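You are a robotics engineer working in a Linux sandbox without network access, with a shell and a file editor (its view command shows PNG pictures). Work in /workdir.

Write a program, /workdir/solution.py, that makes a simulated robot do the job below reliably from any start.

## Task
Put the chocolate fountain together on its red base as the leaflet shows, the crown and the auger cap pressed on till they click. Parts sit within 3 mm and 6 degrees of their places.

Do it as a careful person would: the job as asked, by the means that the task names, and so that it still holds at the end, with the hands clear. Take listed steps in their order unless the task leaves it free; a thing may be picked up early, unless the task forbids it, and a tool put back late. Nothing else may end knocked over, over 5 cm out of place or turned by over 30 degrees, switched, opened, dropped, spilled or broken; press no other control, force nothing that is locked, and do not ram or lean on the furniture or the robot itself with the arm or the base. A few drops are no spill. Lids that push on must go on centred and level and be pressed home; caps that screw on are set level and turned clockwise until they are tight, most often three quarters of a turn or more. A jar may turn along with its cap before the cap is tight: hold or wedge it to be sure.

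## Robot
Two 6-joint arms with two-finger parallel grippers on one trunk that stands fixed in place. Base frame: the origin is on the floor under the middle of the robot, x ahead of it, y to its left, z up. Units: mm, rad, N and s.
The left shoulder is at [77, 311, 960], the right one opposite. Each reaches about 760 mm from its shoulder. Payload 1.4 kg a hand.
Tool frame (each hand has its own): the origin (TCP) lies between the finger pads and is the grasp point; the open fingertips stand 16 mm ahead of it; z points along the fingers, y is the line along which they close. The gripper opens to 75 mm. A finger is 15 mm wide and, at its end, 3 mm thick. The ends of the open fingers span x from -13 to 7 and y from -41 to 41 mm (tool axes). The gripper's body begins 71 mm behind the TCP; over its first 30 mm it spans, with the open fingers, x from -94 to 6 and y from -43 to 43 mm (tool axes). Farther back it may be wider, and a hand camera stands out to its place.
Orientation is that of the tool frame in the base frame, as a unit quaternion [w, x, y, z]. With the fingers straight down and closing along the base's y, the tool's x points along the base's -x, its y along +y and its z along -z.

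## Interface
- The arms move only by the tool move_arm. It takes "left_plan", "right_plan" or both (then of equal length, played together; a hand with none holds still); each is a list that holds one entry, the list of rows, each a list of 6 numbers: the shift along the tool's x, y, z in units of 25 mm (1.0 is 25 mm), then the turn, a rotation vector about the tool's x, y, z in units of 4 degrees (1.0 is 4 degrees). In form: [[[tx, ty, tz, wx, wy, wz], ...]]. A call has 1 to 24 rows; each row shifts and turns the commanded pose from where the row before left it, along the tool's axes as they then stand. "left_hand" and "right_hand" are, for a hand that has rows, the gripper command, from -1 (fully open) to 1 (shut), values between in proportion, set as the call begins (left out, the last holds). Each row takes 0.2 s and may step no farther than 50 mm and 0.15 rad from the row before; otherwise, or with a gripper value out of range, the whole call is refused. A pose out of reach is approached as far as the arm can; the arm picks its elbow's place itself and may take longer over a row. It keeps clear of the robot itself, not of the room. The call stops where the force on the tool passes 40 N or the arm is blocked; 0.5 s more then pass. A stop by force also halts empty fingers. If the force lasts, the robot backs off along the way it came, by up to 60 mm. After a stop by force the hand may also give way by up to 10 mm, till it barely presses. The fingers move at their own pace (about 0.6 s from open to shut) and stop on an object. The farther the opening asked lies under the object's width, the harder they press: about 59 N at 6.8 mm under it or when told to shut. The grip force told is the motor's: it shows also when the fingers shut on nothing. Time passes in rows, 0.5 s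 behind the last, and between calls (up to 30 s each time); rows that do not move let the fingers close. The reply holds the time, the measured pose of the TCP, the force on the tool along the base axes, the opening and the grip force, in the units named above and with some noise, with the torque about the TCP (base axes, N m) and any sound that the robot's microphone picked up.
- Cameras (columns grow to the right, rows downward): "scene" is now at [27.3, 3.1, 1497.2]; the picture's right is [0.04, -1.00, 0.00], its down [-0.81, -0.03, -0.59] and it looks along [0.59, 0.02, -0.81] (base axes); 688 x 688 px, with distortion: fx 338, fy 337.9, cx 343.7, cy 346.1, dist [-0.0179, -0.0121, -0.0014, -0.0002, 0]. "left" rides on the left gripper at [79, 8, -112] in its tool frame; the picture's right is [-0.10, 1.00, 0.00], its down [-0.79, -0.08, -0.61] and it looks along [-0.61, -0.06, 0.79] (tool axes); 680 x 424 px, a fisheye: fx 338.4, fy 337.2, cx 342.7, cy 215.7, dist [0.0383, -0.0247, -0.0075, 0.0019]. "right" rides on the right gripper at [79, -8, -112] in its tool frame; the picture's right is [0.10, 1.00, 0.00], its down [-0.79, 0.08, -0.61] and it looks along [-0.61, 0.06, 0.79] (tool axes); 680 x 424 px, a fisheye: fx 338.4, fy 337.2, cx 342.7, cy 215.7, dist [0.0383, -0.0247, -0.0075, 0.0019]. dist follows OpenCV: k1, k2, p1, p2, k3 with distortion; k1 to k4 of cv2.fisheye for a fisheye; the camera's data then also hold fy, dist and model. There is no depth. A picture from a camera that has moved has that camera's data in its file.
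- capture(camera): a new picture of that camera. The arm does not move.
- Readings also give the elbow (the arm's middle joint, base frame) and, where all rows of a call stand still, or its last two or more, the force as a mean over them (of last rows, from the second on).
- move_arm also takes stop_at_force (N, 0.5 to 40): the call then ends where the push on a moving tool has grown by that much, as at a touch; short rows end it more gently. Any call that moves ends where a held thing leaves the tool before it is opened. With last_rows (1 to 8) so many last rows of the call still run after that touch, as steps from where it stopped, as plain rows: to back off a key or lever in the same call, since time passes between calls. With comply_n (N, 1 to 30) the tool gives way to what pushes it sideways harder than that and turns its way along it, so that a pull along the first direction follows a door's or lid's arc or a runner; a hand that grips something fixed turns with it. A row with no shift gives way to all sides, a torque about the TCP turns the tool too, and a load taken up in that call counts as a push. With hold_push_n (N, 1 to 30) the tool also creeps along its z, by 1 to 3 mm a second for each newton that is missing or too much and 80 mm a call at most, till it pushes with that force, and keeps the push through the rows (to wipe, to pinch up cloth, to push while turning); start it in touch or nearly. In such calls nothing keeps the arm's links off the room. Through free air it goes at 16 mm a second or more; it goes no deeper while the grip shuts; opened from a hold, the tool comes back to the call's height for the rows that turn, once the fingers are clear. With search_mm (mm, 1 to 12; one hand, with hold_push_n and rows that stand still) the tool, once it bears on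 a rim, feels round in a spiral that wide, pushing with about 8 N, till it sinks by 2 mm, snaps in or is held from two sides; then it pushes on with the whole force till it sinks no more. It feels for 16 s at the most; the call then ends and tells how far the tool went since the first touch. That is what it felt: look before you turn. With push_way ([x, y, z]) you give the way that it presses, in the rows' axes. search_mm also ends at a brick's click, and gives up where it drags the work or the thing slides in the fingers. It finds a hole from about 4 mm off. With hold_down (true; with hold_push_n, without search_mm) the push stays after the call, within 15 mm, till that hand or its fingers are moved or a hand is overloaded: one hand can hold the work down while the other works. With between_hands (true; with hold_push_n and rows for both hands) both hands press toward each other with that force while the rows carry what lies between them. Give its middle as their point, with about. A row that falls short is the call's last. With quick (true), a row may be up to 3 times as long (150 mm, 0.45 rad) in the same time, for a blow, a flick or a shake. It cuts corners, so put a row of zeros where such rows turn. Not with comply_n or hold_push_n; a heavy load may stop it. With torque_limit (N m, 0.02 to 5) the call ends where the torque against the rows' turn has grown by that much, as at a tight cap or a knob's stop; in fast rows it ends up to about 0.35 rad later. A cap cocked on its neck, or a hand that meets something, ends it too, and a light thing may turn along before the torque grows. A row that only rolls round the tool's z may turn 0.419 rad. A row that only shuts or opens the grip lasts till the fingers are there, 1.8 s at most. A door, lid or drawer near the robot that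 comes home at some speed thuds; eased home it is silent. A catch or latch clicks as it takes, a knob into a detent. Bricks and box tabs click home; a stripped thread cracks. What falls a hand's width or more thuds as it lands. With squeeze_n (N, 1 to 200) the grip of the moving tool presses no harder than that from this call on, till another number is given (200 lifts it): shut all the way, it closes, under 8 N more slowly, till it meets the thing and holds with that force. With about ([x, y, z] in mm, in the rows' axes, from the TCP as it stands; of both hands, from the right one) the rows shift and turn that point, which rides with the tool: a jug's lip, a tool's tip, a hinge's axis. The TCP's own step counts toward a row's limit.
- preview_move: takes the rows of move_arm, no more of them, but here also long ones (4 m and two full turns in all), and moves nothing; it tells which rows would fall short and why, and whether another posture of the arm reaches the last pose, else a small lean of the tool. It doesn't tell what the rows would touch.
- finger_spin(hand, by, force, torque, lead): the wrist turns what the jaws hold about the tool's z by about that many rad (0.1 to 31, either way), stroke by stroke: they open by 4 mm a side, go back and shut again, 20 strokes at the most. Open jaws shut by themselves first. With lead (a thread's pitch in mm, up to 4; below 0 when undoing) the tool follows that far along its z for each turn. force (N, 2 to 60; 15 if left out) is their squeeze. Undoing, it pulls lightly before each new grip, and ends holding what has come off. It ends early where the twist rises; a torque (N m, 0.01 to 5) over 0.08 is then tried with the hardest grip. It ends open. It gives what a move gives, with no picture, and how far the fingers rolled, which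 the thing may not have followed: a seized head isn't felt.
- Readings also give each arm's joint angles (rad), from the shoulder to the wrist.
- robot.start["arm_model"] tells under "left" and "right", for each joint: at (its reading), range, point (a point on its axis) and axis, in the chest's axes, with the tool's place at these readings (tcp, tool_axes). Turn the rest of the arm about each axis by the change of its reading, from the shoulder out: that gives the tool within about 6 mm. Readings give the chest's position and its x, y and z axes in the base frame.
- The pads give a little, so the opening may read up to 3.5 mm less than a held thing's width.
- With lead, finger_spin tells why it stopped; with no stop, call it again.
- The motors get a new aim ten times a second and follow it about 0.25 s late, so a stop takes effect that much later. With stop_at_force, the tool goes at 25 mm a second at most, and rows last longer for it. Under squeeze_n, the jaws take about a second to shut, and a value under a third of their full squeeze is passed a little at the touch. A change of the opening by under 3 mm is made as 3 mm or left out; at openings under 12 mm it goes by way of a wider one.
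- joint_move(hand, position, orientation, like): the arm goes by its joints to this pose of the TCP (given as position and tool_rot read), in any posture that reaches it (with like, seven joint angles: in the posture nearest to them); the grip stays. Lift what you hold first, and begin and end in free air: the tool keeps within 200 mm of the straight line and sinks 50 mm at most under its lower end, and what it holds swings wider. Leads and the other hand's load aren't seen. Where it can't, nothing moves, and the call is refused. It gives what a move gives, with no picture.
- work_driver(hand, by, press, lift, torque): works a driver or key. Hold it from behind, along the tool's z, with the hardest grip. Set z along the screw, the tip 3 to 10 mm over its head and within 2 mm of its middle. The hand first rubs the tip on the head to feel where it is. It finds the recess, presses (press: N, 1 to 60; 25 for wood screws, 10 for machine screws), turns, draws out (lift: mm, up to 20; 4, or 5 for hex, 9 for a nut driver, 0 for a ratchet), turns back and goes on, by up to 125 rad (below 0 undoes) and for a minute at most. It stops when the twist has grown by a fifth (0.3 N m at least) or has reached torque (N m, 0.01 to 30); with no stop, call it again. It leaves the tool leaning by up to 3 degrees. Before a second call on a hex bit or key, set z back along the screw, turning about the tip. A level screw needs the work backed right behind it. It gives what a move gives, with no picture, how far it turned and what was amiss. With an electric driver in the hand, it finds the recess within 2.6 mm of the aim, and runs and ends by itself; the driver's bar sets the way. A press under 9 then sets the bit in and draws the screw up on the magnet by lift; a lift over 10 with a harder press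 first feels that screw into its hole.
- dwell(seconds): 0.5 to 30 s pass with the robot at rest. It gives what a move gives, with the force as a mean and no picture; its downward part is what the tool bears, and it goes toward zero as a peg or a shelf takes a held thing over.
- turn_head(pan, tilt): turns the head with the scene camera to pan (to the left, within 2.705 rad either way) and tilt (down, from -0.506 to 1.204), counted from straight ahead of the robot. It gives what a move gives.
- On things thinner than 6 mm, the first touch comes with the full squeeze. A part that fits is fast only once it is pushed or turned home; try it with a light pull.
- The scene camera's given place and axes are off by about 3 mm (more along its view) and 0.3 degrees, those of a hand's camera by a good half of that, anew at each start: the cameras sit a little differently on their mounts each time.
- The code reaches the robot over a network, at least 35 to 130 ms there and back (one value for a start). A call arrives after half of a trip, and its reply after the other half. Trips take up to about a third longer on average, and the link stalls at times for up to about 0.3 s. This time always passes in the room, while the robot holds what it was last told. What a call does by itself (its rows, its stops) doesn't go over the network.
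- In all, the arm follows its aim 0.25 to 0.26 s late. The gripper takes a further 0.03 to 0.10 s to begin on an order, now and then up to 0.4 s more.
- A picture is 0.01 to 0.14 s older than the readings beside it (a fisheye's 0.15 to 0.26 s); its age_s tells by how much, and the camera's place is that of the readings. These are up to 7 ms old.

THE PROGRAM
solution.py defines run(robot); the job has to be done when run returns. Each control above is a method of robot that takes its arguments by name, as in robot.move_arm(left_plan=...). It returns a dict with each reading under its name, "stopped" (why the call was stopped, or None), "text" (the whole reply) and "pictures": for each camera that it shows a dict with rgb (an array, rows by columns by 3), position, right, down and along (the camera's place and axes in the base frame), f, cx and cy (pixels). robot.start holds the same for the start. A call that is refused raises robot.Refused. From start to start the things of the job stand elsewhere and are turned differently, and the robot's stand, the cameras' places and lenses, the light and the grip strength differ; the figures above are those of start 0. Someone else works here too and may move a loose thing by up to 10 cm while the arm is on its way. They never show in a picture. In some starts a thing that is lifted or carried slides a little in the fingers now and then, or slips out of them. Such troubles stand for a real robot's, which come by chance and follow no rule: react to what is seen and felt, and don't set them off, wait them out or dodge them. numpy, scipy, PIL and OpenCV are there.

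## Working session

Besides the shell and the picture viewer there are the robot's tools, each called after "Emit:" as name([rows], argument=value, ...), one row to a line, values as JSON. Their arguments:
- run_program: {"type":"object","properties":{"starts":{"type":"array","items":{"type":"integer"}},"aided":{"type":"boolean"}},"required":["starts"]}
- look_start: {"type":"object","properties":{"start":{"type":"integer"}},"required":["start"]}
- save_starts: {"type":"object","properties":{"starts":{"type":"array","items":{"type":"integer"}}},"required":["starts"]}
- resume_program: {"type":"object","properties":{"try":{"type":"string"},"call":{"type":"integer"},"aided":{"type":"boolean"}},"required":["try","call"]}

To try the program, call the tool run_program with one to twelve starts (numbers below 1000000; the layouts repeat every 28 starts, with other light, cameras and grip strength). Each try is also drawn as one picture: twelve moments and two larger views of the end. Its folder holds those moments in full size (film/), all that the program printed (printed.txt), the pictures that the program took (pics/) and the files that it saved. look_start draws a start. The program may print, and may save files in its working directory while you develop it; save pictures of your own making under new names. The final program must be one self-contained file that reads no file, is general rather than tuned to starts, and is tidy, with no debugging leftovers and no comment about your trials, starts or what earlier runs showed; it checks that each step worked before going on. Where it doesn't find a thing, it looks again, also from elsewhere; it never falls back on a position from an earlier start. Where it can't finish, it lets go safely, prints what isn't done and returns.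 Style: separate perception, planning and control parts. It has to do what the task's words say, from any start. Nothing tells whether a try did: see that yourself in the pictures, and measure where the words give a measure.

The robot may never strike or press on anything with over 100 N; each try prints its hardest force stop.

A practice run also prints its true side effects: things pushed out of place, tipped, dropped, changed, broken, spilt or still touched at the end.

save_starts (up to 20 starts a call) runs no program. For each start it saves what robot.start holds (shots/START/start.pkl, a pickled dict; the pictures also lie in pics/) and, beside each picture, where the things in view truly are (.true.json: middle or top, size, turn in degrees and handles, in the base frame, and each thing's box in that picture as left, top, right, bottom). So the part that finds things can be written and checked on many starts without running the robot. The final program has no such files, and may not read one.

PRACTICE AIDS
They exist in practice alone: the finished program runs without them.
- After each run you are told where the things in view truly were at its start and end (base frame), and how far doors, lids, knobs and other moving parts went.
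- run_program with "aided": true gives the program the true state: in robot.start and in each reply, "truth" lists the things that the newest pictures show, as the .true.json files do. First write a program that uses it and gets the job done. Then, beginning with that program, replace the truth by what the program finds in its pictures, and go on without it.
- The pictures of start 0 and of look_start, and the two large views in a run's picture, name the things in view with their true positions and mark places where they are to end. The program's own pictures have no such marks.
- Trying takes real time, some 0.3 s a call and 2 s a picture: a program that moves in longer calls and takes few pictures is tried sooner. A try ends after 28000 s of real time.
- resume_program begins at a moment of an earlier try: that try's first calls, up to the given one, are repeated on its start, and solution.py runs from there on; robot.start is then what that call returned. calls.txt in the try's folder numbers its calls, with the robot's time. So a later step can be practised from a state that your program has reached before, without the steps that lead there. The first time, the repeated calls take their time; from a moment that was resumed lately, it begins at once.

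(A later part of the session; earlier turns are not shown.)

```bash
cd /workdir; cat src/0_head.py src/1_models.py
```

```text
"""Puts the chocolate fountain together on its red base.

Models      the parts as bodies of revolution, the arms and the hands
Perception  finds the parts, and fits their outlines to every picture to track
            both the parts and the errors of the arms' readings
Planning    chooses arms, grips, viewpoints and free paths
Control     moves the soft arms onto planned poses and checks every step

Lengths are in mm, angles in rad; poses are 4 x 4 frames in the robot's base frame.
"""
import contextlib
import functools
import itertools
from dataclasses import dataclass

import cv2
import numpy as np
from scipy import ndimage
from scipy.interpolate import interp1d
from scipy.spatial import ConvexHull
from scipy.spatial.transform import Rotation, Slerp

SIDES = ("left", "right")
DEG = np.pi / 180
UP = np.array([0.0, 0.0, 1.0])


# ============================================================== Geometry

def unit(v):
    v = np.asarray(v, float)
    return v / (np.linalg.norm(v, axis=-1, keepdims=True) + 1e-12)


def turn(rotvec):
    return Rotation.from_rotvec(rotvec).as_matrix()


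def rotvec(rotation):
    return Rotation.from_matrix(rotation).as_rotvec()


def frame(position=(0, 0, 0), rotation=np.eye(3)):
    position, rotation = np.asarray(position, float), np.asarray(rotation, float)
    pose = np.zeros(np.broadcast_shapes(position.shape[:-1], rotation.shape[:-2]) + (4, 4))
    pose[..., :3, :3], pose[..., :3, 3], pose[..., 3, 3] = rotation, position, 1
    return pose


def nudge(twist):
    """The frame that is shifted by twist[:3] and turned by twist[3:]."""
    return frame(twist[:3], cv2.Rodrigues(np.array(twist[3:], float))[0])


def inverse(pose):
    back = np.swapaxes(pose[..., :3, :3], -1, -2)
    return frame(-(back @ pose[..., :3, 3:])[..., 0], back)


def apply(pose, points):
    """Points (n x 3) carried by one frame or by a stack of frames."""
    return np.asarray(points, float) @ np.swapaxes(pose[..., :3, :3], -1, -2) + pose[..., None, :3, 3]


def skew(v):
    return np.array([[0, -v[2], v[1]], [v[2], 0, -v[0]], [-v[1], v[0], 0]])


def adjoint(pose):
    """Takes a twist in the pose's own axes to the axes that the pose is given in."""
    rotation = pose[:3, :3]
    return np.block([[rotation, skew(pose[:3, 3]) @ rotation], [np.zeros((3, 3)), rotation]])


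def aligning(start, end):
    """The shortest rotation that takes one direction to another."""
    axis = np.cross(start, end)
    return turn(unit(axis) * np.arctan2(np.linalg.norm(axis), np.dot(start, end)))


def angle_between(a, b):
    return np.arctan2(np.linalg.norm(np.cross(a, b), axis=-1), np.sum(a * b, axis=-1))


def hand_rotation(yaw, tilt):
    """Fingers that close horizontally and lean from the vertical by tilt, towards yaw."""
    yaw, tilt = np.broadcast_arrays(yaw, tilt)
    ahead = np.stack([np.cos(yaw), np.sin(yaw), 0 * yaw], -1)
    along = ahead * np.sin(tilt)[..., None] - UP * np.cos(tilt)[..., None]
    across = np.cross(UP, ahead)
    return np.stack([np.cross(across, along), across, along], -1)


# ============================================================== Models

TABLE = 730.0
PEG = 80.0      # how high over the table the auger bears on the base's drive peg

CREASE, SMOOTH, FAINT, UNSEEN = 1, 0, -1, -2


class Shape:
    """A body of revolution about z.

    Its profile runs counter-clockwise through rows (r, z, mark). A CREASE shows as a line from
    any side, a SMOOTH row only as a part of the outline, a FAINT row not at all; behind an
    UNSEEN row, the outline up to the next row is not used either. Showing is the share of the
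    lines that is not covered by features which the profile leaves out."""

    def __init__(self, rows, showing=1.0):
        rows, self.showing = np.array(rows, float), showing
        self.start, self.mark = rows[:, :2], rows[:, 2]
        self.end = np.roll(self.start, -1, 0)
        self.normal = unit((self.end - self.start)[:, ::-1] * [1, -1])
        self.radius, self.height = self.start.max(0)
        stout = np.maximum(self.start, [min(self.radius, 13), -np.inf])
        self.hull = ConvexHull(np.vstack([stout, stout * [-1, 1]])).equations

    def distance(self, points):
        """Roughly how far points are outside the body's convex hull."""
        flat = np.stack([np.hypot(points[..., 0], points[..., 1]), points[..., 2]], -1)
        planes = self.hull[self.hull[:, 0] > -1e-6]
        return (flat @ planes[:, :2].T + planes[:, 2]).max(-1)

    def surface(self, count):
        """Points on the rings of the profile."""
        a = np.linspace(0, 2 * np.pi, count, endpoint=False)
        return np.vstack([np.c_[r * np.cos(a), r * np.sin(a), np.full(count, z)] for r, z in self.start])

    def outline(self, eye, step):
        """Points on the lines that an eye sees, and the lines' directions."""
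        far, bearing = np.hypot(eye[0], eye[1]) + 1e-6, np.arctan2(eye[1], eye[0])
        points, tangents = [], []
        for i, (r, z) in enumerate(self.start):
            if r == 0 or self.mark[i] < SMOOTH:
                continue
            a = np.linspace(0, 2 * np.pi, max(12, int(2 * np.pi * r / step)), endpoint=False)
            before, after = (n[0] * (far * np.cos(a) - r) + n[1] * (eye[2] - z) > 0
                             for n in (self.normal[i - 1], self.normal[i]))
            a = a[(before != after) | (before & (self.mark[i] == CREASE))] + bearing
            points.append(np.c_[r * np.cos(a), r * np.sin(a), np.full(len(a), z)])
            tangents.append(np.c_[-np.sin(a), np.cos(a), 0 * a])
        for start, end, n, mark in zip(self.start, self.end, self.normal, self.mark):
            if n[0] < 0.05 or mark == UNSEEN:
                continue
            grazing = (n[0] * start[0] + n[1] * (start[1] - eye[2])) / (n[0] * far)
            if abs(grazing) >= 1:
                continue
            count = max(1, int(np.linalg.norm(end - start) / step))
            rz = start + ((np.arange(count) + 0.5) / count)[:, None] * (end - start)
            for a in bearing + np.arccos(grazing) * np.array([1, -1]):
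                plane = np.array([[np.cos(a), np.sin(a), 0], UP])
                points.append(rz @ plane)
                tangents.append(np.tile(unit(end - start) @ plane, (count, 1)))
        return np.vstack(points), np.vstack(tangents)

    def hides(self, points, eye, skip=1.5):
        """Which of the points the body hides from the eye."""
        length = np.linalg.norm(eye - points, axis=1, keepdims=True)
        ray = (eye - points) / length
        dr, dz = (self.end - self.start).T
        dz = np.where(np.abs(dz) < 1e-3, 1e-3, dz)
        r0 = self.start[:, 0] + dr / dz * (points[:, 2:] - self.start[:, 1])
        r1 = dr / dz * ray[:, 2:]
        a = np.sum(ray[:, :2] ** 2, 1, keepdims=True) - r1 * r1 + 1e-12
        b = np.sum(points[:, :2] * ray[:, :2], 1, keepdims=True) - r0 * r1
        c = np.sum(points[:, :2] ** 2, 1, keepdims=True) - r0 * r0
        root = np.sqrt(np.maximum(b * b - a * c, 0))
        hidden = np.zeros(len(points), bool)
        for t in ((-b - root) / a, (-b + root) / a):
            share = (points[:, 2:] + t * ray[:, 2:] - self.start[:, 1]) / dz
            hidden |= np.any((root > 0) & (t > skip) & (t < length) & (share >= 0) & (share <= 1), 1)
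        return hidden


class OpenFingers:
    """The edges of the fully open fingers that their own camera sees, in the tool frame."""

    showing = 1.0
    OUTER = [(7, 39.65, 13), (7, 41.2, 5), (7, 42.85, -5), (7, 45.05, -15), (7, 49.4, -25), (7, 57.7, -45)]
    INNER = [(-6.8, 37.5, 13), (-14.3, 37.5, 5), (-24.7, 37.5, -10), (-40.4, 37.5, -35)]

    def outline(self, eye, step):
        points, tangents = [], []
        for edge, sign in itertools.product((self.OUTER, self.INNER), (1, -1)):
            for start, end in itertools.pairwise(np.array(edge) * [1, sign, 1]):
                count = int(np.linalg.norm(end - start) / step)
                points += list(np.linspace(start, end, count, endpoint=False))
                tangents += [unit(end - start)] * count
        return np.array(points), np.array(tangents)


def tier(radius, skirt):
    return Shape([(radius, 0, CREASE)] + [(r, z, SMOOTH) for r, z in skirt] + [
        (21.4, 14.9, CREASE), (21.3, 26.7, CREASE), (18.2, 26.7, CREASE), (18.3, 12.7, SMOOTH),
        (radius - 2, 0, FAINT)])


SHAPES = {
    "base": Shape([(0, 0, SMOOTH), (66.5, 0.5, CREASE), (69.3, 4.3, SMOOTH), (69, 41, SMOOTH),
                   (65.5, 50.5, SMOOTH), (58.8, 55.9, SMOOTH), (56, 57.9, CREASE), (11.7, 58.2, CREASE),
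                   (11.4, 70.5, SMOOTH), (3.9, 70.5, FAINT), (3.8, 83.3, SMOOTH), (0, 83.3, SMOOTH)]),
    "basin": Shape([(13.3, 0, FAINT), (58.4, -0.3, SMOOTH), (66, 3.3, SMOOTH), (71.9, 7.6, SMOOTH),
                    (76.7, 16.8, SMOOTH), (79.9, 29, CREASE), (79.1, 29, FAINT), (68.8, 6.9, CREASE),
                    (59.4, 2, CREASE), (22.1, 1.8, CREASE), (22.2, 12.5, CREASE), (21.7, 29.5, CREASE),
                    (19.4, 29.2, SMOOTH), (18.6, 14, CREASE), (13.2, 12.4, CREASE)], showing=0.9),
    "auger": Shape([(0, 0, SMOOTH), (12.7, 0, CREASE), (12.7, 14.3, FAINT), (5, 14.3, FAINT),
                    (5, 122, FAINT), (4.9, 145.3, CREASE), (3, 145.3, FAINT), (2.9, 157.5, SMOOTH),
                    (0, 157.5, SMOOTH)], showing=0.75),
    "tower": Shape([(17.5, 0, CREASE), (17.5, 42.1, FAINT), (20.9, 42.1, FAINT), (20.9, 45.3, CREASE),
                    (17.5, 45.5, CREASE), (17.5, 133.4, FAINT), (14.9, 133.5, CREASE), (14.9, 0, SMOOTH)]),
    "large tier": tier(54.8, [(50.1, 5.7), (37.8, 11.7)]),
    "medium tier": tier(43.8, [(40.4, 5.9), (32.1, 12.3)]),
    "small tier": tier(33.8, [(31.8, 5.8), (27, 12.3)]),
    "spacer": Shape([(21.8, 0, CREASE), (21.8, 15.5, SMOOTH), (18.5, 15.3, SMOOTH), (18.6, 0.2, CREASE)]),
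    "crown": Shape([(21.4, 0, CREASE), (21.5, 10.2, CREASE), (21.8, 13, CREASE), (27.7, 23.5, CREASE),
                    (25.8, 23.4, FAINT), (19.2, 13, CREASE), (15.1, 12.5, CREASE), (15, 10, FAINT),
                    (18.3, 10, FAINT), (18.3, 0, FAINT)], showing=0.9),
    "cap": Shape([(0, 0, SMOOTH), (10.7, 0, CREASE), (10.7, 18.7, SMOOTH), (7.9, 22.5, SMOOTH),
                  (4.2, 24.6, SMOOTH), (0, 25.2, SMOOTH)]),
    "stand": Shape([(0, 0, SMOOTH), (27.8, 0.2, CREASE), (27.8, 9.5, CREASE), (4, 9.5, UNSEEN),
                    (4, 22, FAINT), (0, 22, SMOOTH)]),
    "fingers": OpenFingers(),
}

# Rings (r, z) on each part's surface, and their colour.
COLOURS = {
    "base": [(69.5, 25, "red"), (63, 53.5, "red"), (40, 58.5, "steel")],
    "basin": [(45, 3, "steel"), (72, 18, "steel")],
    "large tier": [(36, 12.5, "steel"), (46, 8, "steel")],
    "medium tier": [(33, 12.5, "steel")],
    "small tier": [(26, 13, "steel")],
    "crown": [(22, 19, "steel")],
    "spacer": [(22, 8, "dark"), (18.2, 8, "dark")],
    "tower": [(14.5, 122, "dark")],
    "cap": [(10.8, 9, "red"), (5, 24.5, "red")],
    "stand": [(21, 10, "wood")],
}


class Kinematics:
    """A six-joint arm: a vertical axis, three parallel ones, and two that meet in the wrist."""

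    STIFFNESS = np.array([80, 80, 80, 12, 12, 12])    # of the joints, in N m per rad

    def __init__(self, model, chest):
        used = [0, 1, 3, 4, 5, 6]
        self.rest = frame(np.add(model["tcp"], chest),
                          Rotation.from_matrix(np.transpose(model["tool_axes"])).as_matrix())
        self.points = np.array(model["point"])[used] + chest
        axes, along = unit(np.array(model["axis"])[used]), self.rest[:3, 2]
        self.points[4] += axes[4] * np.dot(self.points[5] - self.points[4], axes[4])
        link = unit(self.points[4] - self.points[3])
        sense = np.sign([axes[0] @ UP, 1, 1, 1, axes[4] @ np.cross(axes[1], link), axes[5] @ along])
        self.axes = axes * sense[:, None]
        self.at = np.array(model["at"])[used] * sense
        self.limits = np.sort(np.array(model["range"])[used] * sense[:, None])
        self.foot = self.points[0]
        self.wrist = apply(inverse(self.rest), self.points[4:5])[0]
        outward = np.cross(axes[1], UP)
        self.bearing = np.arctan2(outward[1], outward[0])
        flat = (self.points[:5] - self.foot) @ (UP + 1j * outward)
        self.shoulder, (self.upper, self.lower, self.link) = flat[1], np.diff(flat[1:])
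        self.bend_axis = self.rest[:3, :3].T @ self.axes[4]
        self.bend_at = np.arcsin(along @ np.cross(self.axes[4], link))

    def links(self, q):
        """How each link has moved from its place in the model."""
        change, moved = np.asarray(q) - self.at, [np.eye(4)]
        for i, (axis, point) in enumerate(zip(self.axes, self.points)):
            k, a = skew(axis), change[..., i, None, None]
            rotation = np.eye(3) + np.sin(a) * k + (1 - np.cos(a)) * (k @ k)
            moved.append(moved[-1] @ frame(point - rotation @ point, rotation))
        return np.stack(moved[1:], -3)

    def tool(self, q):
        return self.links(q)[..., 5, :, :] @ self.rest

    def skeleton(self, q):
        """A point on each joint's axis, and the axes."""
        links = self.links(q)
        points = np.einsum("...ijk,ik->...ij", links[..., :3, :3], self.points) + links[..., :3, 3]
        return points, np.einsum("...ijk,ik->...ij", links[..., :3, :3], self.axes)

    def joints(self, pose):
        """The joint angles of a pose, elbow up; NaN where it is too far."""
        wrist = apply(pose, [self.wrist])[..., 0, :] - self.foot
        bearing = np.arctan2(wrist[..., 1], wrist[..., 0])
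        outward = np.stack([np.cos(bearing), np.sin(bearing), 0 * bearing], -1)
        plane, pitch_axis, along = UP + 1j * outward, np.cross(UP, outward), pose[..., :3, 2]
        link = np.sum(along * plane, -1)
        link = link / np.abs(link)
        span = np.sum(wrist * plane, -1) - self.shoulder - link * abs(self.link)
        a, b, c = abs(self.upper), abs(self.lower), np.abs(span)
        with np.errstate(invalid="ignore"):
            upper = span * np.exp(-1j * np.arccos((a * a + c * c - b * b) / (2 * a * c)))
            lower = span * np.exp(1j * np.arccos((b * b + c * c - a * a) / (2 * b * c)))
            pitches = [np.angle(upper / self.upper), np.angle(lower / self.lower), np.angle(link / self.link)]
        link = UP * link.real[..., None] + outward * link.imag[..., None]
        bend_axis = np.cross(pitch_axis, link)
        bend = np.arcsin(np.sum(along * np.cross(bend_axis, link), -1)) - self.bend_at
        rolled = pose[..., :3, :3] @ self.bend_axis
        roll = np.arctan2(np.sum(np.cross(bend_axis, rolled) * along, -1), np.sum(bend_axis * rolled, -1))
        return self.at + np.stack([bearing - self.bearing, pitches[0], pitches[1] - pitches[0],
                                   pitches[2] - pitches[1], bend, roll], -1)

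    def margin(self, q):
        """How far a posture is from the joints' ends, a stretched elbow and a flat wrist."""
        spare = np.array([[0.1, 0.1, 0.45, 0.1, 0.3, 0.1], [0.1, 0.1, 0.3, 0.1, 0.3, 0.1]])
        return np.minimum(q - self.limits[:, 0] - spare[0], self.limits[:, 1] - spare[1] - q).min(-1)

    def torques(self, q):
        """Roughly what the arm's weight loads each joint with, in N m."""
        points, axes = self.skeleton(q)
        centres = np.vstack([(points[1:4] + points[2:5]) / 2, points[5] + 20 * axes[5]])
        weights = -9.81e-3 * np.array([1.3, 1.0, 0.4, 1.0])[:, None] * UP
        carried = np.arange(6)[:, None] <= [1, 2, 3, 5]
        moments = np.cross(centres - points[:, None], weights)
        return np.einsum("jk,jkl,jl->j", carried, moments, axes)

    def levers(self, q):
        """What each joint is loaded with by a newton that pushes the tool up, in N m."""
        points, axes = self.skeleton(q)
        return np.sum(np.cross(self.tool(q)[..., None, :3, 3] - points, UP) * axes, -1) / 1000

    def spring(self, q, force):
        """How far the joints' commands have to lead for the tool to bear down with a force."""
        return -force * self.levers(q) / self.STIFFNESS


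def box(xs, ys, zs):
    return np.array(list(itertools.product(xs, ys, zs)), float)


# The plate that both arms stand on, as the corners of a box.
PLATE = np.array([[-90, -430, 825], [160, 430, 866]])


def hand_pieces(gap):
    """The hand as convex pieces in the tool frame: two fingers, rail, motor, camera, bracket."""
    finger = np.array([(7, 0, 16), (7, 3, 16), (-3, 0, 16), (-3, 3, 16), (-13, 0, 5), (-13, 4, 5),
                       (7, 0, -55), (7, 25, -52), (-64, 0, -47), (-64, 25, -52)]) + [0, gap / 2, 0]
    wide = max(46, gap / 2 + 25)
    return [finger, finger * [1, -1, 1],
            box((-94, 8), (-wide, wide), (-55, -95)), box((-74, -14), (-30, 30), (-95, -190)),
            box((67, 95), (-21, 21), (-100, -130)), box((-14, 70), (-10, 10), (-118, -140))]


def link_balls(kinematics, q):
    """Balls (centres, radii) round the arm from its shoulder to its wrist."""
    joints = kinematics.skeleton(q)[0]
    shares = np.linspace(0, 1, 6)[:, None]
    limbs = [joints[..., i, None, :] * (1 - shares) + joints[..., i + 1, None, :] * shares for i in (1, 2)]
    return np.concatenate(limbs + [joints[..., 4:5, :]], -2), np.r_[[55] * 6, [50] * 6, 58]
```

```bash
cd /workdir; cat src/2_perception.py
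```

```text
# ============================================================== Perception

def disc(radius):
    return cv2.getStructuringElement(cv2.MORPH_ELLIPSE, (2 * radius + 1,) * 2)


class View:
    """A picture, its lens and its edges."""

    DIRECTIONS = 12

    def __init__(self, camera, picture):
        self.camera = camera
        axes = np.transpose([picture["right"], picture["down"], picture["along"]])
        self.given = frame(picture["position"], Rotation.from_matrix(axes).as_matrix())
        self.focal = np.array([picture["f"], picture["fy"]])
        self.centre = np.array([picture["cx"], picture["cy"]])
        self.dist, self.fisheye = picture["dist"], picture["model"] == "fisheye"
        self.rgb = picture["rgb"].astype(np.float32)
        self.size = np.array(self.rgb.shape[1::-1])
        self.smooth = cv2.GaussianBlur(self.rgb, (0, 0), 0.6)
        self.edge_maps = {}

    def pixels(self, points):
        """Where points that are given in the camera's axes show."""
        k, (x, y, z) = self.dist, np.moveaxis(points, -1, 0)
        if self.fisheye:
            r = np.hypot(x, y) + 1e-9
            t = np.arctan2(r, z)
            gain = t * np.polyval([k[3], k[2], k[1], k[0], 1], t * t) / r
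            return np.stack([x * gain, y * gain], -1) * self.focal + self.centre
        x, y = x / np.maximum(z, 1), y / np.maximum(z, 1)
        r2 = np.minimum(x * x + y * y, 3)
        gain = 1 + r2 * (k[0] + r2 * (k[1] + r2 * k[4]))
        return np.stack([x * gain + 2 * k[2] * x * y + k[3] * (r2 + 2 * x * x),
                         y * gain + k[2] * (r2 + 2 * y * y) + 2 * k[3] * x * y], -1) * self.focal + self.centre

    def shows(self, points):
        pixels = self.pixels(points)
        inside = np.all((pixels > 4) & (pixels < self.size - 5), -1)
        return inside & (angle_between(points, UP) < 58 * DEG)

    def normals(self, points, tangents):
        along = unit(self.pixels(points + 0.1 * tangents) - self.pixels(points))
        return along[:, ::-1] * [-1, 1]

    def edge_map(self, slack):
        """For each direction, how much each pixel looks like an edge, give or take slack pixels."""
        if slack not in self.edge_maps:
            if slack:
                maps = [cv2.GaussianBlur(cv2.dilate(m, disc(slack)), (0, 0), 0.6 * slack) for m in self.edge_map(0)]
            else:
                image = cv2.GaussianBlur(22 * np.sqrt(self.rgb + 8), (0, 0), 0.9)
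                gx, gy = (cv2.Sobel(image, cv2.CV_32F, *d, scale=1 / 8) for d in ((1, 0), (0, 1)))
                xx, xy, yy = (cv2.transform(m, np.full((1, 3), 1 / 3)) for m in (gx * gx, gx * gy, gy * gy))
                power = xx + yy + 1e-6
                clear = np.sqrt(power) / (np.sqrt(power) + 4)
                maps = []
                for a in np.arange(self.DIRECTIONS) * np.pi / self.DIRECTIONS:
                    c, s = np.float32(np.cos(a)), np.float32(np.sin(a))
                    share = (c * c * xx + 2 * c * s * xy + s * s * yy) / power
                    maps.append(clear * (np.square(np.square(share)) - 0.27))
            self.edge_maps[slack] = np.array(maps)
        return self.edge_maps[slack]

    def edginess(self, pixels, normals, slack=0):
        """The edge map's value for line points; pixels may hold many placings of the same points."""
        direction = np.rint(np.arctan2(normals[:, 1], normals[:, 0]) / np.pi * self.DIRECTIONS).astype(int)
        u, v = (np.clip(pixels[..., i] + 0.5, 0, self.size[i] - 1).astype(np.int32) for i in (0, 1))
        return self.edge_map(slack)[direction % self.DIRECTIONS, v, u]

    def nearest_edges(self, pixels, normals, reach):
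        """How far along its normal each line point has an edge, its strength, and whether it runs along the line."""
        joined = (np.linalg.norm(np.diff(pixels, axis=0), axis=1) < 5) & (np.sum(normals[1:] * normals[:-1], 1) > 0.85)
        index = np.arange(len(pixels))
        before, after = index - np.r_[False, joined], index + np.r_[joined, False]

        def along_lines(values):
            for _ in range(2):
                values = (values[before] + values + values[after]) / 3
            return values

        step = 0.5
        offsets = np.arange(-reach - 1, reach + 1.01, step)
        tangents, profile = normals[:, ::-1] * [-1, 1], 0
        for aside in (-0.8, 0.8):
            grid = (pixels + aside * tangents)[:, None] + offsets[:, None] * normals[:, None]
            profile = profile + cv2.remap(self.smooth, grid.astype(np.float32), None, cv2.INTER_CUBIC,
                                          borderMode=cv2.BORDER_REPLICATE) / 2
        slope = np.sqrt(np.mean(along_lines(profile[:, 2:] - profile[:, :-2]) ** 2, 2)) / (2 * step)
        a, b, c = slope[:, :-2], slope[:, 1:-1], slope[:, 2:]
        peak = (b >= a) & (b > c)
        offsets = offsets[2:-2] + peak * step * 0.5 * (a - c) / np.minimum(a - 2 * b + c, -1e-6)
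        best = np.argmax(peak * b / (b + 4) * np.exp(-0.5 * (offsets / (0.6 * reach)) ** 2), 1)
        offsets, strength = offsets[index, best], (b * peak)[index, best]
        parallel = along_lines(self.edginess(pixels + offsets[:, None] * normals, normals)) > 0.05
        return offsets, strength, parallel


class Belief:
    """A Gaussian over named blocks of numbers."""

    def __init__(self):
        self.mean, self.cov, self.blocks = np.zeros(0), np.zeros((0, 0)), {}

    def reset(self, name, sigma, mean=0.0):
        """Makes a block independent of the rest; sigma is a vector or a root of the covariance."""
        root = np.diag(sigma) if np.ndim(sigma) == 1 else sigma
        if name not in self.blocks:
            self.blocks[name] = np.arange(len(root)) + len(self.mean)
            self.mean, self.cov = np.pad(self.mean, (0, len(root))), np.pad(self.cov, (0, len(root)))
        self.fade(self.blocks[name], 0, root @ root.T)
        self.mean[self.blocks[name]] = mean

    def fade(self, index, keep, noise):
        """Scales some of the numbers by keep and adds noise with the given covariance."""
        scale = np.ones(len(self.mean))
        scale[index] = keep
        self.mean, self.cov = self.mean * scale, self.cov * np.outer(scale, scale)
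        self.cov[np.ix_(index, index)] += noise


class ArmState:
    """An arm's readings and a model of how its true pose differs from them.

    The errors are six rows of six: joint offsets, sag under load, play, slack that changes with
    the posture, and the misplacement of the arm's foot and of the camera on the hand."""

    SIGMA = np.array([np.array([1, 1, 1, 3.5, 1.5, 3.5]) * DEG,
                      np.array([0, 0.03, 0.08, 0.3, 0.7, 0]) * DEG,
                      np.array([0.08, 0.03, 0.03, 0.04, 0.05, 0.05]) * DEG,
                      np.array([0.05, 0.05, 0.05, 0.08, 0.08, 0.08]) * DEG,
                      [12, 12, 12, 0.3 * DEG, 0.8 * DEG, 0.3 * DEG],
                      [1.1, 1.1, 2.2, 0.25 * DEG, 0.25 * DEG, 0.25 * DEG]])
    USUAL = np.array([[0] * 6, [0, 0.04, 0, 0.4, 0.5, 0], [0.12, 0.01, 0.01, 0.02, 0.05, 0.05],
                      [0] * 6, [0] * 6, [0] * 6]) * DEG
    PLAY = 0.12 * DEG

    def __init__(self, side, start, belief):
        self.side, self.belief = side, belief
        self.kinematics = Kinematics(start["arm_model"][side], start["chest position"])
        self.mount = inverse(self.kinematics.rest) @ View(side, start["pictures"][side]).given
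        belief.reset(side, self.SIGMA.ravel(), self.USUAL.ravel())
        self.block = belief.blocks[side]
        self.q, self.lag = self.kinematics.at, np.zeros(6)
        self.push = 0.0     # with which the tool bears down on something, in N
        self.read(start)

    def read(self, reply):
        w, x, y, z = reply[self.side + "_tool_rot"]
        self.gap = reply[self.side + "_finger_gap"]
        self.move_to(frame(reply[self.side + "_position"], Rotation.from_quat([x, y, z, w]).as_matrix()))

    def move_to(self, reading):
        q = self.kinematics.joints(reading)
        q = q if np.all(np.isfinite(q)) else self.q
        travel = q - self.q
        keep = np.exp(-np.abs(travel) / 0.2 - np.linalg.norm(travel) / 1.0)
        self.belief.fade(self.block[18:24], keep, np.diag((1 - keep ** 2) * self.SIGMA[3] ** 2))
        self.q, self.lag = q, np.clip(self.lag - travel / self.PLAY, -1, 1)
        self.weight, self.levers = self.kinematics.torques(q), self.kinematics.levers(q)
        self.leftover = inverse(self.kinematics.tool(q)) @ reading

    @property
    def load(self):
        return self.weight + self.push * self.levers

    def errors(self, mean):
        """The joints' errors, and the frame by which the whole arm is misplaced."""
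        offset, sag, play, slack, stand, _ = mean[self.block].reshape(6, 6)
        foot = frame(self.kinematics.foot)
        return offset + sag * self.load + play * self.lag + slack, foot @ nudge(stand) @ inverse(foot)

    def tool(self, mean):
        """The true pose of the tool, and how it twists with each number of the belief."""
        bent, stand = self.errors(mean)
        points, axes = self.kinematics.skeleton(self.q + bent)
        screws = adjoint(stand) @ np.vstack([np.cross(points, axes).T, axes.T])
        jacobian = np.zeros((6, len(mean)))
        jacobian[:, self.block[:30]] = np.hstack([screws, screws * self.load, screws * self.lag, screws,
                                                  adjoint(frame(self.kinematics.foot))])
        return stand @ self.kinematics.tool(self.q + bent) @ self.leftover, jacobian

    def camera(self, mean):
        pose, jacobian = self.tool(mean)
        pose = pose @ self.mount @ nudge(mean[self.block[30:]])
        jacobian[:, self.block[30:]] = adjoint(pose)
        return pose, jacobian

    def joints_for(self, pose):
        """What the joints read when the tool truly has the pose (or each of a stack of poses)."""
        bent, stand = self.errors(self.belief.mean)
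        return self.kinematics.joints(inverse(stand) @ pose @ inverse(self.leftover)) - bent

    def true_tool(self, q):
        bent, stand = self.errors(self.belief.mean)
        return stand @ self.kinematics.tool(q + bent) @ self.leftover


def spread(aside, height, lean):
    return np.array([aside, aside, height, lean * DEG, lean * DEG, 0])


# How unsure a part's pose is when it has just been found or let go, and how much it may
# shift from one look to the next.
ON_TABLE, ON_PEG, SETTLING = spread(4, 0.3, 0.1), spread(0.6, 0.5, 1), spread(1, 1.5, 1.2)
TIPPING, ASKEW, MOVED = spread(2, 0.5, 1.5), spread(3, 8, 4), spread(45, 0, 0)
HELD_CREEP, STACK_CREEP, WOBBLE = spread(0.1, 0.15, 0.15), spread(0.08, 0.03, 0.08), spread(0.2, 0.1, 0.4)
IN_FINGERS = np.array([1.8, 0.5, 1.8, 0.7 * DEG, 3 * DEG, 0.7 * DEG])


@dataclass(eq=False)
class Part:
    """A thing with a known shape that rests in the room, on another part or in a hand."""
    kind: str
    nominal: np.ndarray = None
    parent: object = None

    @property
    def shape(self):
        return SHAPES[self.kind]


@dataclass
class Fit:
    """How well a part's lines lie on a picture's edges, and how unlikely that place was."""
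    points: int
    quality: float
    surprise: float

    @property
    def good(self):
        return self.quality > 0.45 + 0.6 / np.sqrt(self.points) and self.surprise < 30


def good_share(fits):
    """How many of the lines in sight belong to good fits."""
    fits = [fit for fit in fits if fit]
    return sum(fit.points for fit in fits if fit.good) / max(1, sum(fit.points for fit in fits))


class World:
    """What is known of the arms, the cameras and the parts."""

    SPACING = 3.0
    FEWEST = 14

    def __init__(self, start):
        self.belief, self.parts, self.missed = Belief(), [], []
        self.belief.reset("scene", [3, 3, 10, 0.4 * DEG, 0.4 * DEG, 0.4 * DEG])
        self.belief.reset("misfit", np.zeros(6))
        self.arms = {side: ArmState(side, start, self.belief) for side in SIDES}
        self.random = np.random.default_rng(0)

    def read(self, reply):
        for arm in self.arms.values():
            arm.read(reply)

    def read_view(self, view):
        """A hand's picture tells where its arm has come to rest."""
        if view.camera in self.arms:
            arm = self.arms[view.camera]
            arm.move_to(view.given @ inverse(arm.mount))

    def put(self, part, pose, sigma, parent=None):
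        """From now on the part is taken to rest on parent, at about this pose."""
        if part not in self.parts:
            self.parts.append(part)
        part.parent, part.nominal = parent, inverse(self.pose(parent)) @ pose
        self.belief.reset(part, sigma)

    def forget(self, part):
        """The part's place is no longer known, nor that of what rests on it."""
        for other in self.carried(part):
            self.forget(other)
        self.parts.remove(part)

    def miss(self, part):
        """A close look has not shown the part where it was taken to be."""
        self.missed.append((part.kind, self.pose(part)[:3, 3]))
        self.forget(part)

    def misses(self, kind, spot):
        return sum(kind == other and np.linalg.norm(spot - place) < 12 for other, place in self.missed)

    def carried(self, carrier):
        return [part for part in self.parts if part.parent is carrier]

    def take(self, part, arm, doubt=1, slide=0):
        """From now on the part is taken to be centred between the arm's fingers, and lower by slide."""
        held = inverse(self.pose(arm)) @ self.pose(part) @ frame(-UP * slide)
        held = frame(held[:3, 3] * [1, 0, 1], aligning(held[:3, 2], unit(held[:3, 2] * [1, 0, 1])) @ held[:3, :3])
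        self.put(part, self.pose(arm) @ held, adjoint(inverse(held)) * IN_FINGERS * doubt, arm)

    @contextlib.contextmanager
    def supposing(self, part):
        """Whatever is learnt within is dropped again."""
        saved = self.belief.mean.copy(), self.belief.cov.copy(), part.nominal
        yield
        self.belief.mean, self.belief.cov, part.nominal = saved

    def loosen(self, part, sigma):
        self.belief.fade(self.belief.blocks[part], 1, np.diag(sigma ** 2))

    def room(self, spots):
        """How far each spot on the table is from the nearest part that stands on it."""
        return np.min([np.linalg.norm(self.pose(part)[:2, 3] - spots[..., :2], axis=-1) - part.shape.radius
                       for part in self.carried(None)] + [np.full(spots.shape[:-1], np.inf)], 0)

    def locate(self, thing, mean):
        """The pose of a part, a tool or a view's camera, with its jacobian."""
        if thing is None:
            return np.eye(4), np.zeros((6, len(mean)))
        if isinstance(thing, ArmState):
            return thing.tool(mean)
        if isinstance(thing, Part):
            pose, jacobian = self.locate(thing.parent, mean)
            block = self.belief.blocks[thing]
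            pose = pose @ thing.nominal @ nudge(mean[block])
            jacobian[:, block] = adjoint(pose)
            return pose, jacobian
        if thing.camera in self.arms:
            return self.arms[thing.camera].camera(mean)
        block, place = self.belief.blocks["scene"], frame(thing.given[:3, 3])
        jacobian = np.zeros((6, len(mean)))
        jacobian[:, block] = adjoint(place)
        return place @ nudge(mean[block]) @ inverse(place) @ thing.given, jacobian

    def pose(self, thing):
        return self.locate(thing, self.belief.mean)[0]

    def held(self, part):
        """A part's pose in the frame of what carries it."""
        return part.nominal @ nudge(self.belief.mean[self.belief.blocks[part]])

    def hider(self, eye):
        """A function that tells which points the parts and the arms hide from the eye."""
        bodies = [(part.shape, inverse(self.pose(part))) for part in self.parts]
        hulls, balls = [ConvexHull(box(*PLATE.T)).equations], []
        for arm in self.arms.values():
            tool = self.pose(arm)
            for piece in hand_pieces(arm.gap):
                planes = ConvexHull(apply(tool, piece)).equations - [0, 0, 0, 1.5]
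                if np.max(planes @ np.r_[eye, 1]) > 0:
                    hulls.append(planes)
            balls += zip(*link_balls(arm.kinematics, arm.q))

        def hidden(points):
            rays = points - eye
            result = np.zeros(len(points), bool)

            def passes(centre, radius):
                share = np.clip(rays @ (centre - eye) / np.sum(rays * rays, 1), 0, 1)
                return np.linalg.norm(eye + share[:, None] * rays - centre, axis=1) < radius

            for centre, radius in balls:
                result |= passes(centre, radius)
            for shape, back in bodies:
                middle = apply(inverse(back), [UP * shape.height / 2])[0]
                near = ~result & passes(middle, np.hypot(shape.radius, shape.height / 2))
                if near.any():
                    result[near] = shape.hides(apply(back, points[near]), apply(back, [eye])[0])
            for planes in hulls:
                a, b = points @ planes[:, :3].T + planes[:, 3], planes @ np.r_[eye, 1]
                share = a / np.where(a == b, 1e-9, a - b)
                result |= np.where(a > b, share, 0).max(1).clip(0) < np.where(a < b, share, 1).min(1).clip(None, 1)
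            return result

        return hidden

    def lines(self, view, part, hidden):
        """The points of the part's lines that the view should show, and their directions."""
        pose = self.pose(part)
        seen = inverse(self.pose(view)) @ pose
        eye = inverse(seen)[:3, 3]
        points, tangents = part.shape.outline(eye, self.SPACING * np.linalg.norm(eye) / view.focal[0])
        keep = view.shows(apply(seen, points))
        keep[keep] = ~hidden(apply(pose, points[keep]))
        return points[keep], tangents[keep]

    def project(self, view, part, points, tangents, mean):
        """Pixels and normals of line points, how they move with the part's twist, and that twist's jacobian."""
        (camera, camera_jacobian), (pose, jacobian) = self.locate(view, mean), self.locate(part, mean)
        misfit = self.belief.blocks["misfit"]
        jacobian = adjoint(inverse(pose)) @ (jacobian - camera_jacobian)
        jacobian[:, misfit] = np.eye(6)
        seen = inverse(camera) @ pose @ nudge(mean[misfit])
        spots = apply(seen, points)
        pixels = view.pixels(spots)
        shift = np.stack([view.pixels(spots + 0.01 * axis) - pixels for axis in seen[:3, :3].T], -1) / 0.01
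        motion = np.concatenate([shift, np.cross(points[:, None], shift)], -1)
        return pixels, view.normals(spots, tangents @ seen[:3, :3].T), motion, jacobian

    def search(self, view, pixels, normals, motion):
        """The likeliest placing of the lines on the edges, in units of the columns of motion."""
        pick = slice(None, None, 1 + len(pixels) // 120)
        pixels, normals, motion = pixels[pick], normals[pick], motion[pick]
        _, spread, modes = np.linalg.svd(np.einsum("nik,ni->nk", motion, normals), full_matrices=False)
        spread /= np.sqrt(len(pixels))
        if spread[0] < 0.5:
            return np.zeros(6)
        motion = (motion @ modes.T).reshape(-1, 6).astype(np.float32)
        best, scatter = np.zeros((1, 6)), np.full(6, 1.4)
        for slack in [s for s in (2, 1) if spread[0] > 2 * s] + [0, 0]:
            count = int(np.clip(60 * np.prod(np.maximum(1, spread * scatter / (1 + slack))), 400, 12000))
            noise = self.random.normal(size=(count, 6)) * scatter * (spread > 0.3)
            trials = np.vstack([best, best[np.arange(count) % len(best)] + noise])
            placed = pixels.astype(np.float32) + (trials.astype(np.float32) @ motion.T).reshape(len(trials), -1, 2)
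            score = view.edginess(placed, normals, slack).mean(1) - 0.004 * np.sum(trials ** 2, 1)
            best = trials[np.argsort(-score)[:4 + 12 * slack]]
            scatter = np.minimum(1, (0.5 + 0.6 * slack) / (spread + 1e-9))
        return best[0] @ modes

    def fit(self, view, part, hidden):
        """Fits a part's lines to the view. A good fit goes into the belief; None: it is not in sight."""
        belief = self.belief
        points, tangents = self.lines(view, part, hidden)
        if len(points) < self.FEWEST:
            return None
        eye = (inverse(self.pose(part)) @ self.pose(view))[:3, 3] - points.mean(0)
        pixel, size = np.linalg.norm(eye) / view.focal[0], np.sqrt(points.var(0).sum())
        blurred = np.r_[0.15 * pixel, 0.15 * pixel, 0.25 * pixel * np.linalg.norm(eye) / size, [0.2 * pixel / size] * 3]
        belief.reset("misfit", adjoint(frame(points.mean(0), aligning(UP, unit(eye)))) * blurred)

        pixels, normals, motion, jacobian = self.project(view, part, points, tangents, belief.mean)
        variances, axes = np.linalg.eigh(jacobian @ belief.cov @ jacobian.T)
        sigmas = np.sqrt(np.maximum(variances, 1e-12))
        pull = axes @ (self.search(view, pixels, normals, motion @ (axes * sigmas)) / sigmas)
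        mean = belief.mean + belief.cov @ jacobian.T @ pull
        for reach in (3, 2, 2, 1.5):
            pixels, normals, motion, jacobian = self.project(view, part, points, tangents, mean)
            offsets, strength, parallel = view.nearest_edges(pixels, normals, reach)
            across = np.einsum("nik,ni->nk", motion, normals)
            target = offsets + across @ jacobian @ (mean - belief.mean)
            spread, left = jacobian @ belief.cov @ jacobian.T, offsets
            for _ in range(4):
                weight = strength ** 2 / (strength ** 2 + 9) / (1 + (3.5 * left / reach) ** 2) ** 2
                information = (across.T * weight) @ across
                damping = np.linalg.inv(np.eye(6) + information @ spread)
                pull = damping @ (across.T * weight) @ target
                left = target - across @ spread @ pull
            mean = belief.mean + belief.cov @ jacobian.T @ pull
        on_edge = (np.abs(left) < 0.9) & (strength > 1.2) & parallel
        result = Fit(len(points), np.mean(on_edge) / part.shape.showing, pull @ spread @ pull)
        if result.good:
            gain = belief.cov @ jacobian.T
            belief.mean, belief.cov = mean, belief.cov - gain @ damping @ information @ gain.T
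            belief.cov = (belief.cov + belief.cov.T) / 2
        return result

    def fit_fingers(self, view):
        """Finds how a camera sits on its hand from the outline of the open fingers."""
        fingers = Part("fingers", np.eye(4), self.arms[view.camera])
        self.belief.reset(fingers, np.zeros(6))
        return self.fit(view, fingers, lambda points: np.zeros(len(points), bool))

    def retake(self, part, views):
        """Drops what is known of how a held part sits, but for how far the views show it to have slid."""
        arm = part.parent
        room = part.shape.height + 12 - inverse(self.held(part))[2, 3]

        def merit(slide):
            with self.supposing(part):
                self.take(part, arm, 1.3, slide)
                fits = [fit for view in views if (fit := self.fit(view, part, self.hider(self.pose(view)[:3, 3])))]
            quality = sum(fit.quality * fit.points for fit in fits) / max(1, sum(fit.points for fit in fits))
            return quality - 0.08 * bool(slide)

        self.take(part, arm, 1.3, max(np.arange(-5, max(room, 6), 5), key=merit))

    def observe(self, view):
        """Fits every part in sight; returns a Fit for each."""
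        hidden = self.hider(self.pose(view)[:3, 3])
        counts = {part: len(self.lines(view, part, hidden)[0]) for part in self.parts}
        order = sorted((part for part in self.parts if counts[part] >= self.FEWEST), key=counts.get, reverse=True)
        prior, outcomes = (self.belief.mean, self.belief.cov), []
        for first in order[:3]:
            self.belief.mean, self.belief.cov = prior[0].copy(), prior[1].copy()
            fits = {part: self.fit(view, part, hidden) for part in sorted(order, key=lambda p: p is not first)}
            fits = {part: fit for part, fit in fits.items() if fit}
            support = sum(np.sqrt(fit.points) for fit in fits.values() if fit.good)
            outcomes.append((support, fits, self.belief.mean, self.belief.cov))
            if support >= 0.6 * sum(np.sqrt(fit.points) for fit in fits.values()):
                break
        if not outcomes:
            return {}
        _, fits, self.belief.mean, self.belief.cov = max(outcomes, key=lambda outcome: outcome[0])
        return fits

    def follow(self, view, carrier):
        """Fits a part and all that rests on it anew, as it may have been moved; returns whether they showed."""
        prior = self.belief.mean.copy(), self.belief.cov.copy()
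        group, hidden = [carrier, *self.carried(carrier)], self.hider(self.pose(view)[:3, 3])
        for doubt in (MOVED, MOVED / 5):
            self.loosen(carrier, doubt)
            group.sort(key=lambda part: -len(self.lines(view, part, hidden)[0]))
            if good_share([self.fit(view, part, self.hider(self.pose(view)[:3, 3])) for part in group]) > 0.6:
                return True
        self.belief.mean, self.belief.cov = prior
        return False
```

```bash
cd /workdir; cat src/3_finding.py
```

```text
def ramp(value, start, end):
    return np.clip((value - start) / (end - start), 0, 1)


class Survey:
    """Looks over the table in one view for parts that stand upright, and for what else is on it."""

    AREA = np.array([[130, -620], [850, 620]])
    TILE = 40
    SURE = 0.76
    CLIPPED = 246

    def __init__(self, world, view):
        self.world, self.view = world, view
        camera = world.pose(view)
        self.eye, self.back = camera[:3, 3], inverse(camera)
        self.hidden = world.hider(self.eye)
        middle = box(np.arange(250, 600, 8), np.arange(-260, 300, 8), [TABLE])
        self.middle = self.pixels(middle[self.sees(middle)])
        self.colours = self.sort_colours()

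    def pixels(self, points):
        return self.view.pixels(apply(self.back, points))

    def sees(self, points):
        return self.view.shows(apply(self.back, points)) & ~self.hidden(points)

    def sample(self, image, pixels):
        u, v = (np.clip(pixels[..., i] + 0.5, 0, self.view.size[i] - 1).astype(np.int32) for i in (0, 1))
        return image[v, u]

    def sort_colours(self):
        """How well each pixel fits each named colour, judged against the table's own."""
        rgb = cv2.GaussianBlur(self.view.rgb, (0, 0), 0.8)
        logs = np.log(rgb + 12)
        samples = self.sample(rgb, self.middle) if len(self.middle) > 50 else rgb[::8, ::8].reshape(-1, 3)
        samples = np.log(12 + samples[samples.max(1) <= max(self.CLIPPED, np.percentile(samples.max(1), 15))])
        green = samples @ [-0.5, 1, -0.5]
        difference = logs - np.median(samples[green >= np.median(green)], 0)
        # An overexposed channel may be as bright as the table would be there.
        restored = np.where(rgb > self.CLIPPED, difference.max(2, keepdims=True), difference)
        hues = np.float32([[0.5, -1, 0.5], [1, 0, -1], [1 / 3] * 3])
        (pink, warm, light), (off_green, off_grey, _) = (np.moveaxis(d @ hues.T, 2, 0) for d in (difference, restored))
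        neutral = ramp(np.abs(warm), 0.25, 0.12)
        rough = cv2.morphologyEx(light, cv2.MORPH_GRADIENT, np.ones((3, 3), np.uint8))
        plain = ramp(np.abs(off_grey), 0.25, 0.12) * ramp(light, -0.7, -0.45) * ramp(rough, 0.2, 0.08)
        table, white = ramp(np.abs(off_green), 0.05, 0.03) * plain, rgb.min(2) > self.CLIPPED
        return {"red": ramp(pink, 0.15, 0.3) * ramp(warm, 0.3, 0.6),
                "wood": ramp(warm, 0.12, 0.25) * ramp(pink, 0.2, 0.1) * ramp(light, -0.8, -0.55),
                "dark": ramp(light, -0.35, -0.8) * neutral,
                "steel": ramp(pink, 0.02, 0.05) * neutral * ramp(light, -1.1, -0.7),
                "table": table * (1 - 0.6 * white), "bare": table * ramp(off_grey, 0.06, 0.02),
                "plain": plain, "white": white}

    def rings(self, kind, spot):
        """The points of the part's coloured rings that would show, and a ring of table round it."""
        shape, a = SHAPES[kind], np.linspace(0, 2 * np.pi, 20, endpoint=False)
        for r, z, colour in COLOURS[kind] + [(shape.radius + 10.5, 0, "table")]:
            points = np.c_[r * np.cos(a), r * np.sin(a), np.full(len(a), z)]
            points = points[~shape.hides(points, self.eye - spot)]
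            if len(points):
                yield points + spot, colour

    def match(self, kind, spot, shifts, careful=False):
        """How much edges and colours speak for the part at spot + each shift.

        A careful match leaves out what known things hide."""
        shape, view, eye = SHAPES[kind], self.view, self.eye - spot

        def placed(points):
            pixels = self.pixels(points)
            return pixels + np.tensordot(shifts, self.pixels(points + np.eye(3)[:, None]) - pixels, 1)

        def shown(points):
            return self.sees(points) if careful else np.ones(len(points), bool)

        rings = [(points[shown(points)], colour) for points, colour in self.rings(kind, spot)]
        if len(rings) < 2 or any(len(points) == 0 for points, _ in rings):
            return np.zeros(len(shifts))
        *own, around = [self.sample(self.colours[colour], placed(points)).mean(1) for points, colour in rings]
        likely = (np.mean(own, 0) > 0.25) & (around > 0.2)
        score = likely * 0.3 * (np.mean(own, 0) + around)
        if likely.any():
            points, tangents = shape.outline(eye, World.SPACING * np.linalg.norm(eye) / view.focal[0])
            keep = np.flatnonzero(~shape.hides(points, eye))
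            keep = keep[::1 + len(keep) // 100]
            seen = shown(points[keep] + spot)
            if seen.mean() < 0.55:
                return np.zeros(len(shifts))
            points, tangents, shifts = points[keep[seen]] + spot, tangents[keep[seen]], shifts[likely]
            normals = view.normals(apply(self.back, points), tangents @ self.back[:3, :3].T)
            score[likely] += view.edginess(placed(points), normals).mean(1)
        return score

    def best_near(self, kind, spot, span, careful=False):
        pixel = np.linalg.norm(self.eye - spot) / self.view.focal[0]
        steps = np.linspace(-span / 2, span / 2, int((2.5 if careful else 1.1) * span / pixel) + 2)
        shifts = box(steps, steps, [0])
        score = self.match(kind, spot, shifts, careful)
        return score.max(), spot + shifts[score.argmax()]

    def find(self, parts):
        """Looks for parts whose place is not known, and puts those it finds into the world."""
        tiles = box(*(np.arange(low, high, self.TILE) for low, high in self.AREA.T), [TABLE])
        tiles = tiles[self.view.shows(apply(self.back, tiles))]
        table = tiles[self.sample(self.colours["table"], self.pixels(tiles)) > 0.3]
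        tiles = tiles[np.any(np.linalg.norm(tiles[:, None] - table, axis=2) < 125, 1)]
        leads = []
        for kind in dict.fromkeys(part.kind for part in parts):
            peaks = sorted((self.best_near(kind, tile, self.TILE) for tile in tiles), key=lambda peak: -peak[0])
            leads += [(kind, spot) for score, spot in peaks[:12] if score > 0.45]
        missing = list(parts)
        while missing:
            wanted = {part.kind: part for part in missing}
            leads = [(kind, spot) for kind, spot in leads
                     if kind in wanted and self.world.room(spot) > SHAPES[kind].radius - 4]
            matches = [self.best_near(kind, spot, 6, careful=True) for kind, spot in leads]
            scores = [score - 0.15 * self.world.misses(kind, spot) for (kind, _), (score, spot) in zip(leads, matches)]
            if max(scores, default=0) < self.SURE:
                break
            best = np.argmax(scores)
            part = wanted[leads.pop(best)[0]]
            self.world.put(part, frame(matches[best][1]), ON_TABLE)
            hidden = self.world.hider(self.eye)
            fit = self.world.fit(self.view, part, hidden)
            if fit and fit.good:
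                missing.remove(part)
                self.hidden = hidden
            else:
                self.world.forget(part)
        return missing

    def silhouette(self, bodies):
        """The pixels that convex bodies and their shadows cover."""
        mask = np.zeros(self.view.size[::-1], np.uint8)
        for points in bodies:
            cv2.fillConvexPoly(mask, cv2.convexHull(np.rint(self.pixels(points)).astype(np.int32)), 1)
        return cv2.dilate(mask, disc(7)) > 0

    def bare_table(self, known):
        """The pixels of the table's colour.

        What is overexposed may as well be something white, so only wide areas of it round the parts count."""
        stretches, count = ndimage.label(ndimage.binary_opening(self.colours["bare"] > 0.5, np.ones((3, 3))))
        main = stretches == np.bincount(self.sample(stretches, self.middle), minlength=2)[1:].argmax() + 1
        clipped = ndimage.mean(self.view.smooth.max(2) > self.CLIPPED, stretches, np.arange(1, count + 1))
        green = (main | np.r_[False, clipped < 0.8][stretches]) & ~self.colours["white"]
        wide = cv2.morphologyEx(np.uint8(main | known), cv2.MORPH_OPEN, disc(12)) > 0
        return green | main & ndimage.binary_propagation(known & wide, mask=wide)

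    def clutter(self, earlier=None):
        """How high unknown things may stand on the table; what the parts hide is taken from an earlier look."""
        bodies = {part: apply(self.world.pose(part), part.shape.surface(12)) for part in self.world.parts}
        known = self.silhouette([box(PLATE[:, 0], np.linspace(*PLATE[:, 1], 9), PLATE[:, 2]), *bodies.values()])
        green = self.bare_table(known)
        taken = np.array([~green, ~green & (self.colours["plain"] < 0.5)]) & ~known
        if earlier:
            new = [part for part in self.world.carried(None) if earlier.distance(self.world.pose(part)[:3, 3]) < 0]
            new += [other for part in new for other in self.world.carried(part)]
            taken |= earlier.taken & known & ~self.silhouette(bodies[part] for part in new)
        xs, ys = (np.arange(low, high, Clutter.CELL) for low, high in self.AREA.T)
        cells = box(xs, ys, [TABLE]).reshape(len(xs), len(ys), 3)

        def heights(mask, thinnest, highest):
            mask = ndimage.binary_opening(mask, np.ones((thinnest, thinnest)))
            patches = ndimage.label(mask, np.ones((3, 3)))[0]
            mask = ndimage.binary_dilation(mask & (np.bincount(patches.ravel()) > 25)[patches], iterations=2)
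            levels = [self.sample(mask, self.pixels(cells + UP * z)) for z in np.arange(0, highest, Clutter.CELL)]
            return np.cumprod(levels, 0).sum(0) * Clutter.CELL

        def within(points, margin):
            planes = ConvexHull(points).equations
            return np.all(cells[..., :2] @ planes[:, :2].T + planes[:, 2] < -margin, -1)

        free = self.sample(green, self.pixels(cells)) & self.view.shows(apply(self.back, cells))
        free = ndimage.binary_opening(free, iterations=4)
        top = cells[free][:, :2]
        on_table, beside = within(top, 12), ~within(top, 0) & (cells[..., 0] > top[:, 0].min())
        result = on_table * heights(taken[0], 1, 150) + beside * heights(taken[1], 9, 70)
        edge = self.back_edge(free | (self.world.room(cells) < 0), self.sample(taken[0], self.pixels(cells)))
        behind = np.arange(len(xs))[:, None] - edge
        result = np.where(behind > -3, np.clip(2 * Clutter.CELL * (behind + 1), 0, 270), result)
        return Clutter(self.AREA[0], result, on_table, taken)

    @staticmethod
    def back_edge(free, taken):
        """For each column of cells, the row where the free table ends and the leaflets lean back."""
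        rows, columns = np.indices(free.shape)
        last = np.max(rows * free, 0)
        shown = np.flatnonzero(free.any(0) & np.all(taken | (np.abs(rows - last - 3) > 1), 0))
        edge = np.full(len(last), len(free))
        for side in ("previous", "next") if len(shown) > 1 else ():
            edge = np.fmin(edge, interp1d(shown, last[shown], side, bounds_error=False)(columns[0]))
        return ndimage.grey_closing(np.where(free.any(0), np.maximum(edge, last), 2 * len(free)), 21)


class Clutter:
    """The things that are no parts of the fountain, as heights over a grid on the table."""

    CELL = 6

    def __init__(self, corner, heights, on_table, taken):
        self.corner = np.r_[corner, TABLE]
        self.taken = taken      # the pixels of the scene camera that they cover
        filled = np.arange(0, 340, self.CELL) < heights[..., None]
        self.field = ndimage.distance_transform_edt(~filled).astype(np.float32) * self.CELL - self.CELL / 2
        self.bare = ndimage.distance_transform_edt(on_table & (heights == 0)) * self.CELL
        self.rim = ndimage.distance_transform_edt(on_table) * self.CELL

    def cell(self, points):
        index = np.rint((points - self.corner) / self.CELL).astype(int)
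        return tuple(np.moveaxis(np.clip(index, 0, np.array(self.field.shape) - 1), -1, 0))

    def distance(self, points):
        return self.field[self.cell(points)]

    def free_round(self, spots):
        """The radius of bare table round each spot."""
        return self.bare[self.cell(spots)[:2]]

    def inland(self, points):
        """How far the points are from the table's edges."""
        return self.rim[self.cell(points)[:2]]
```

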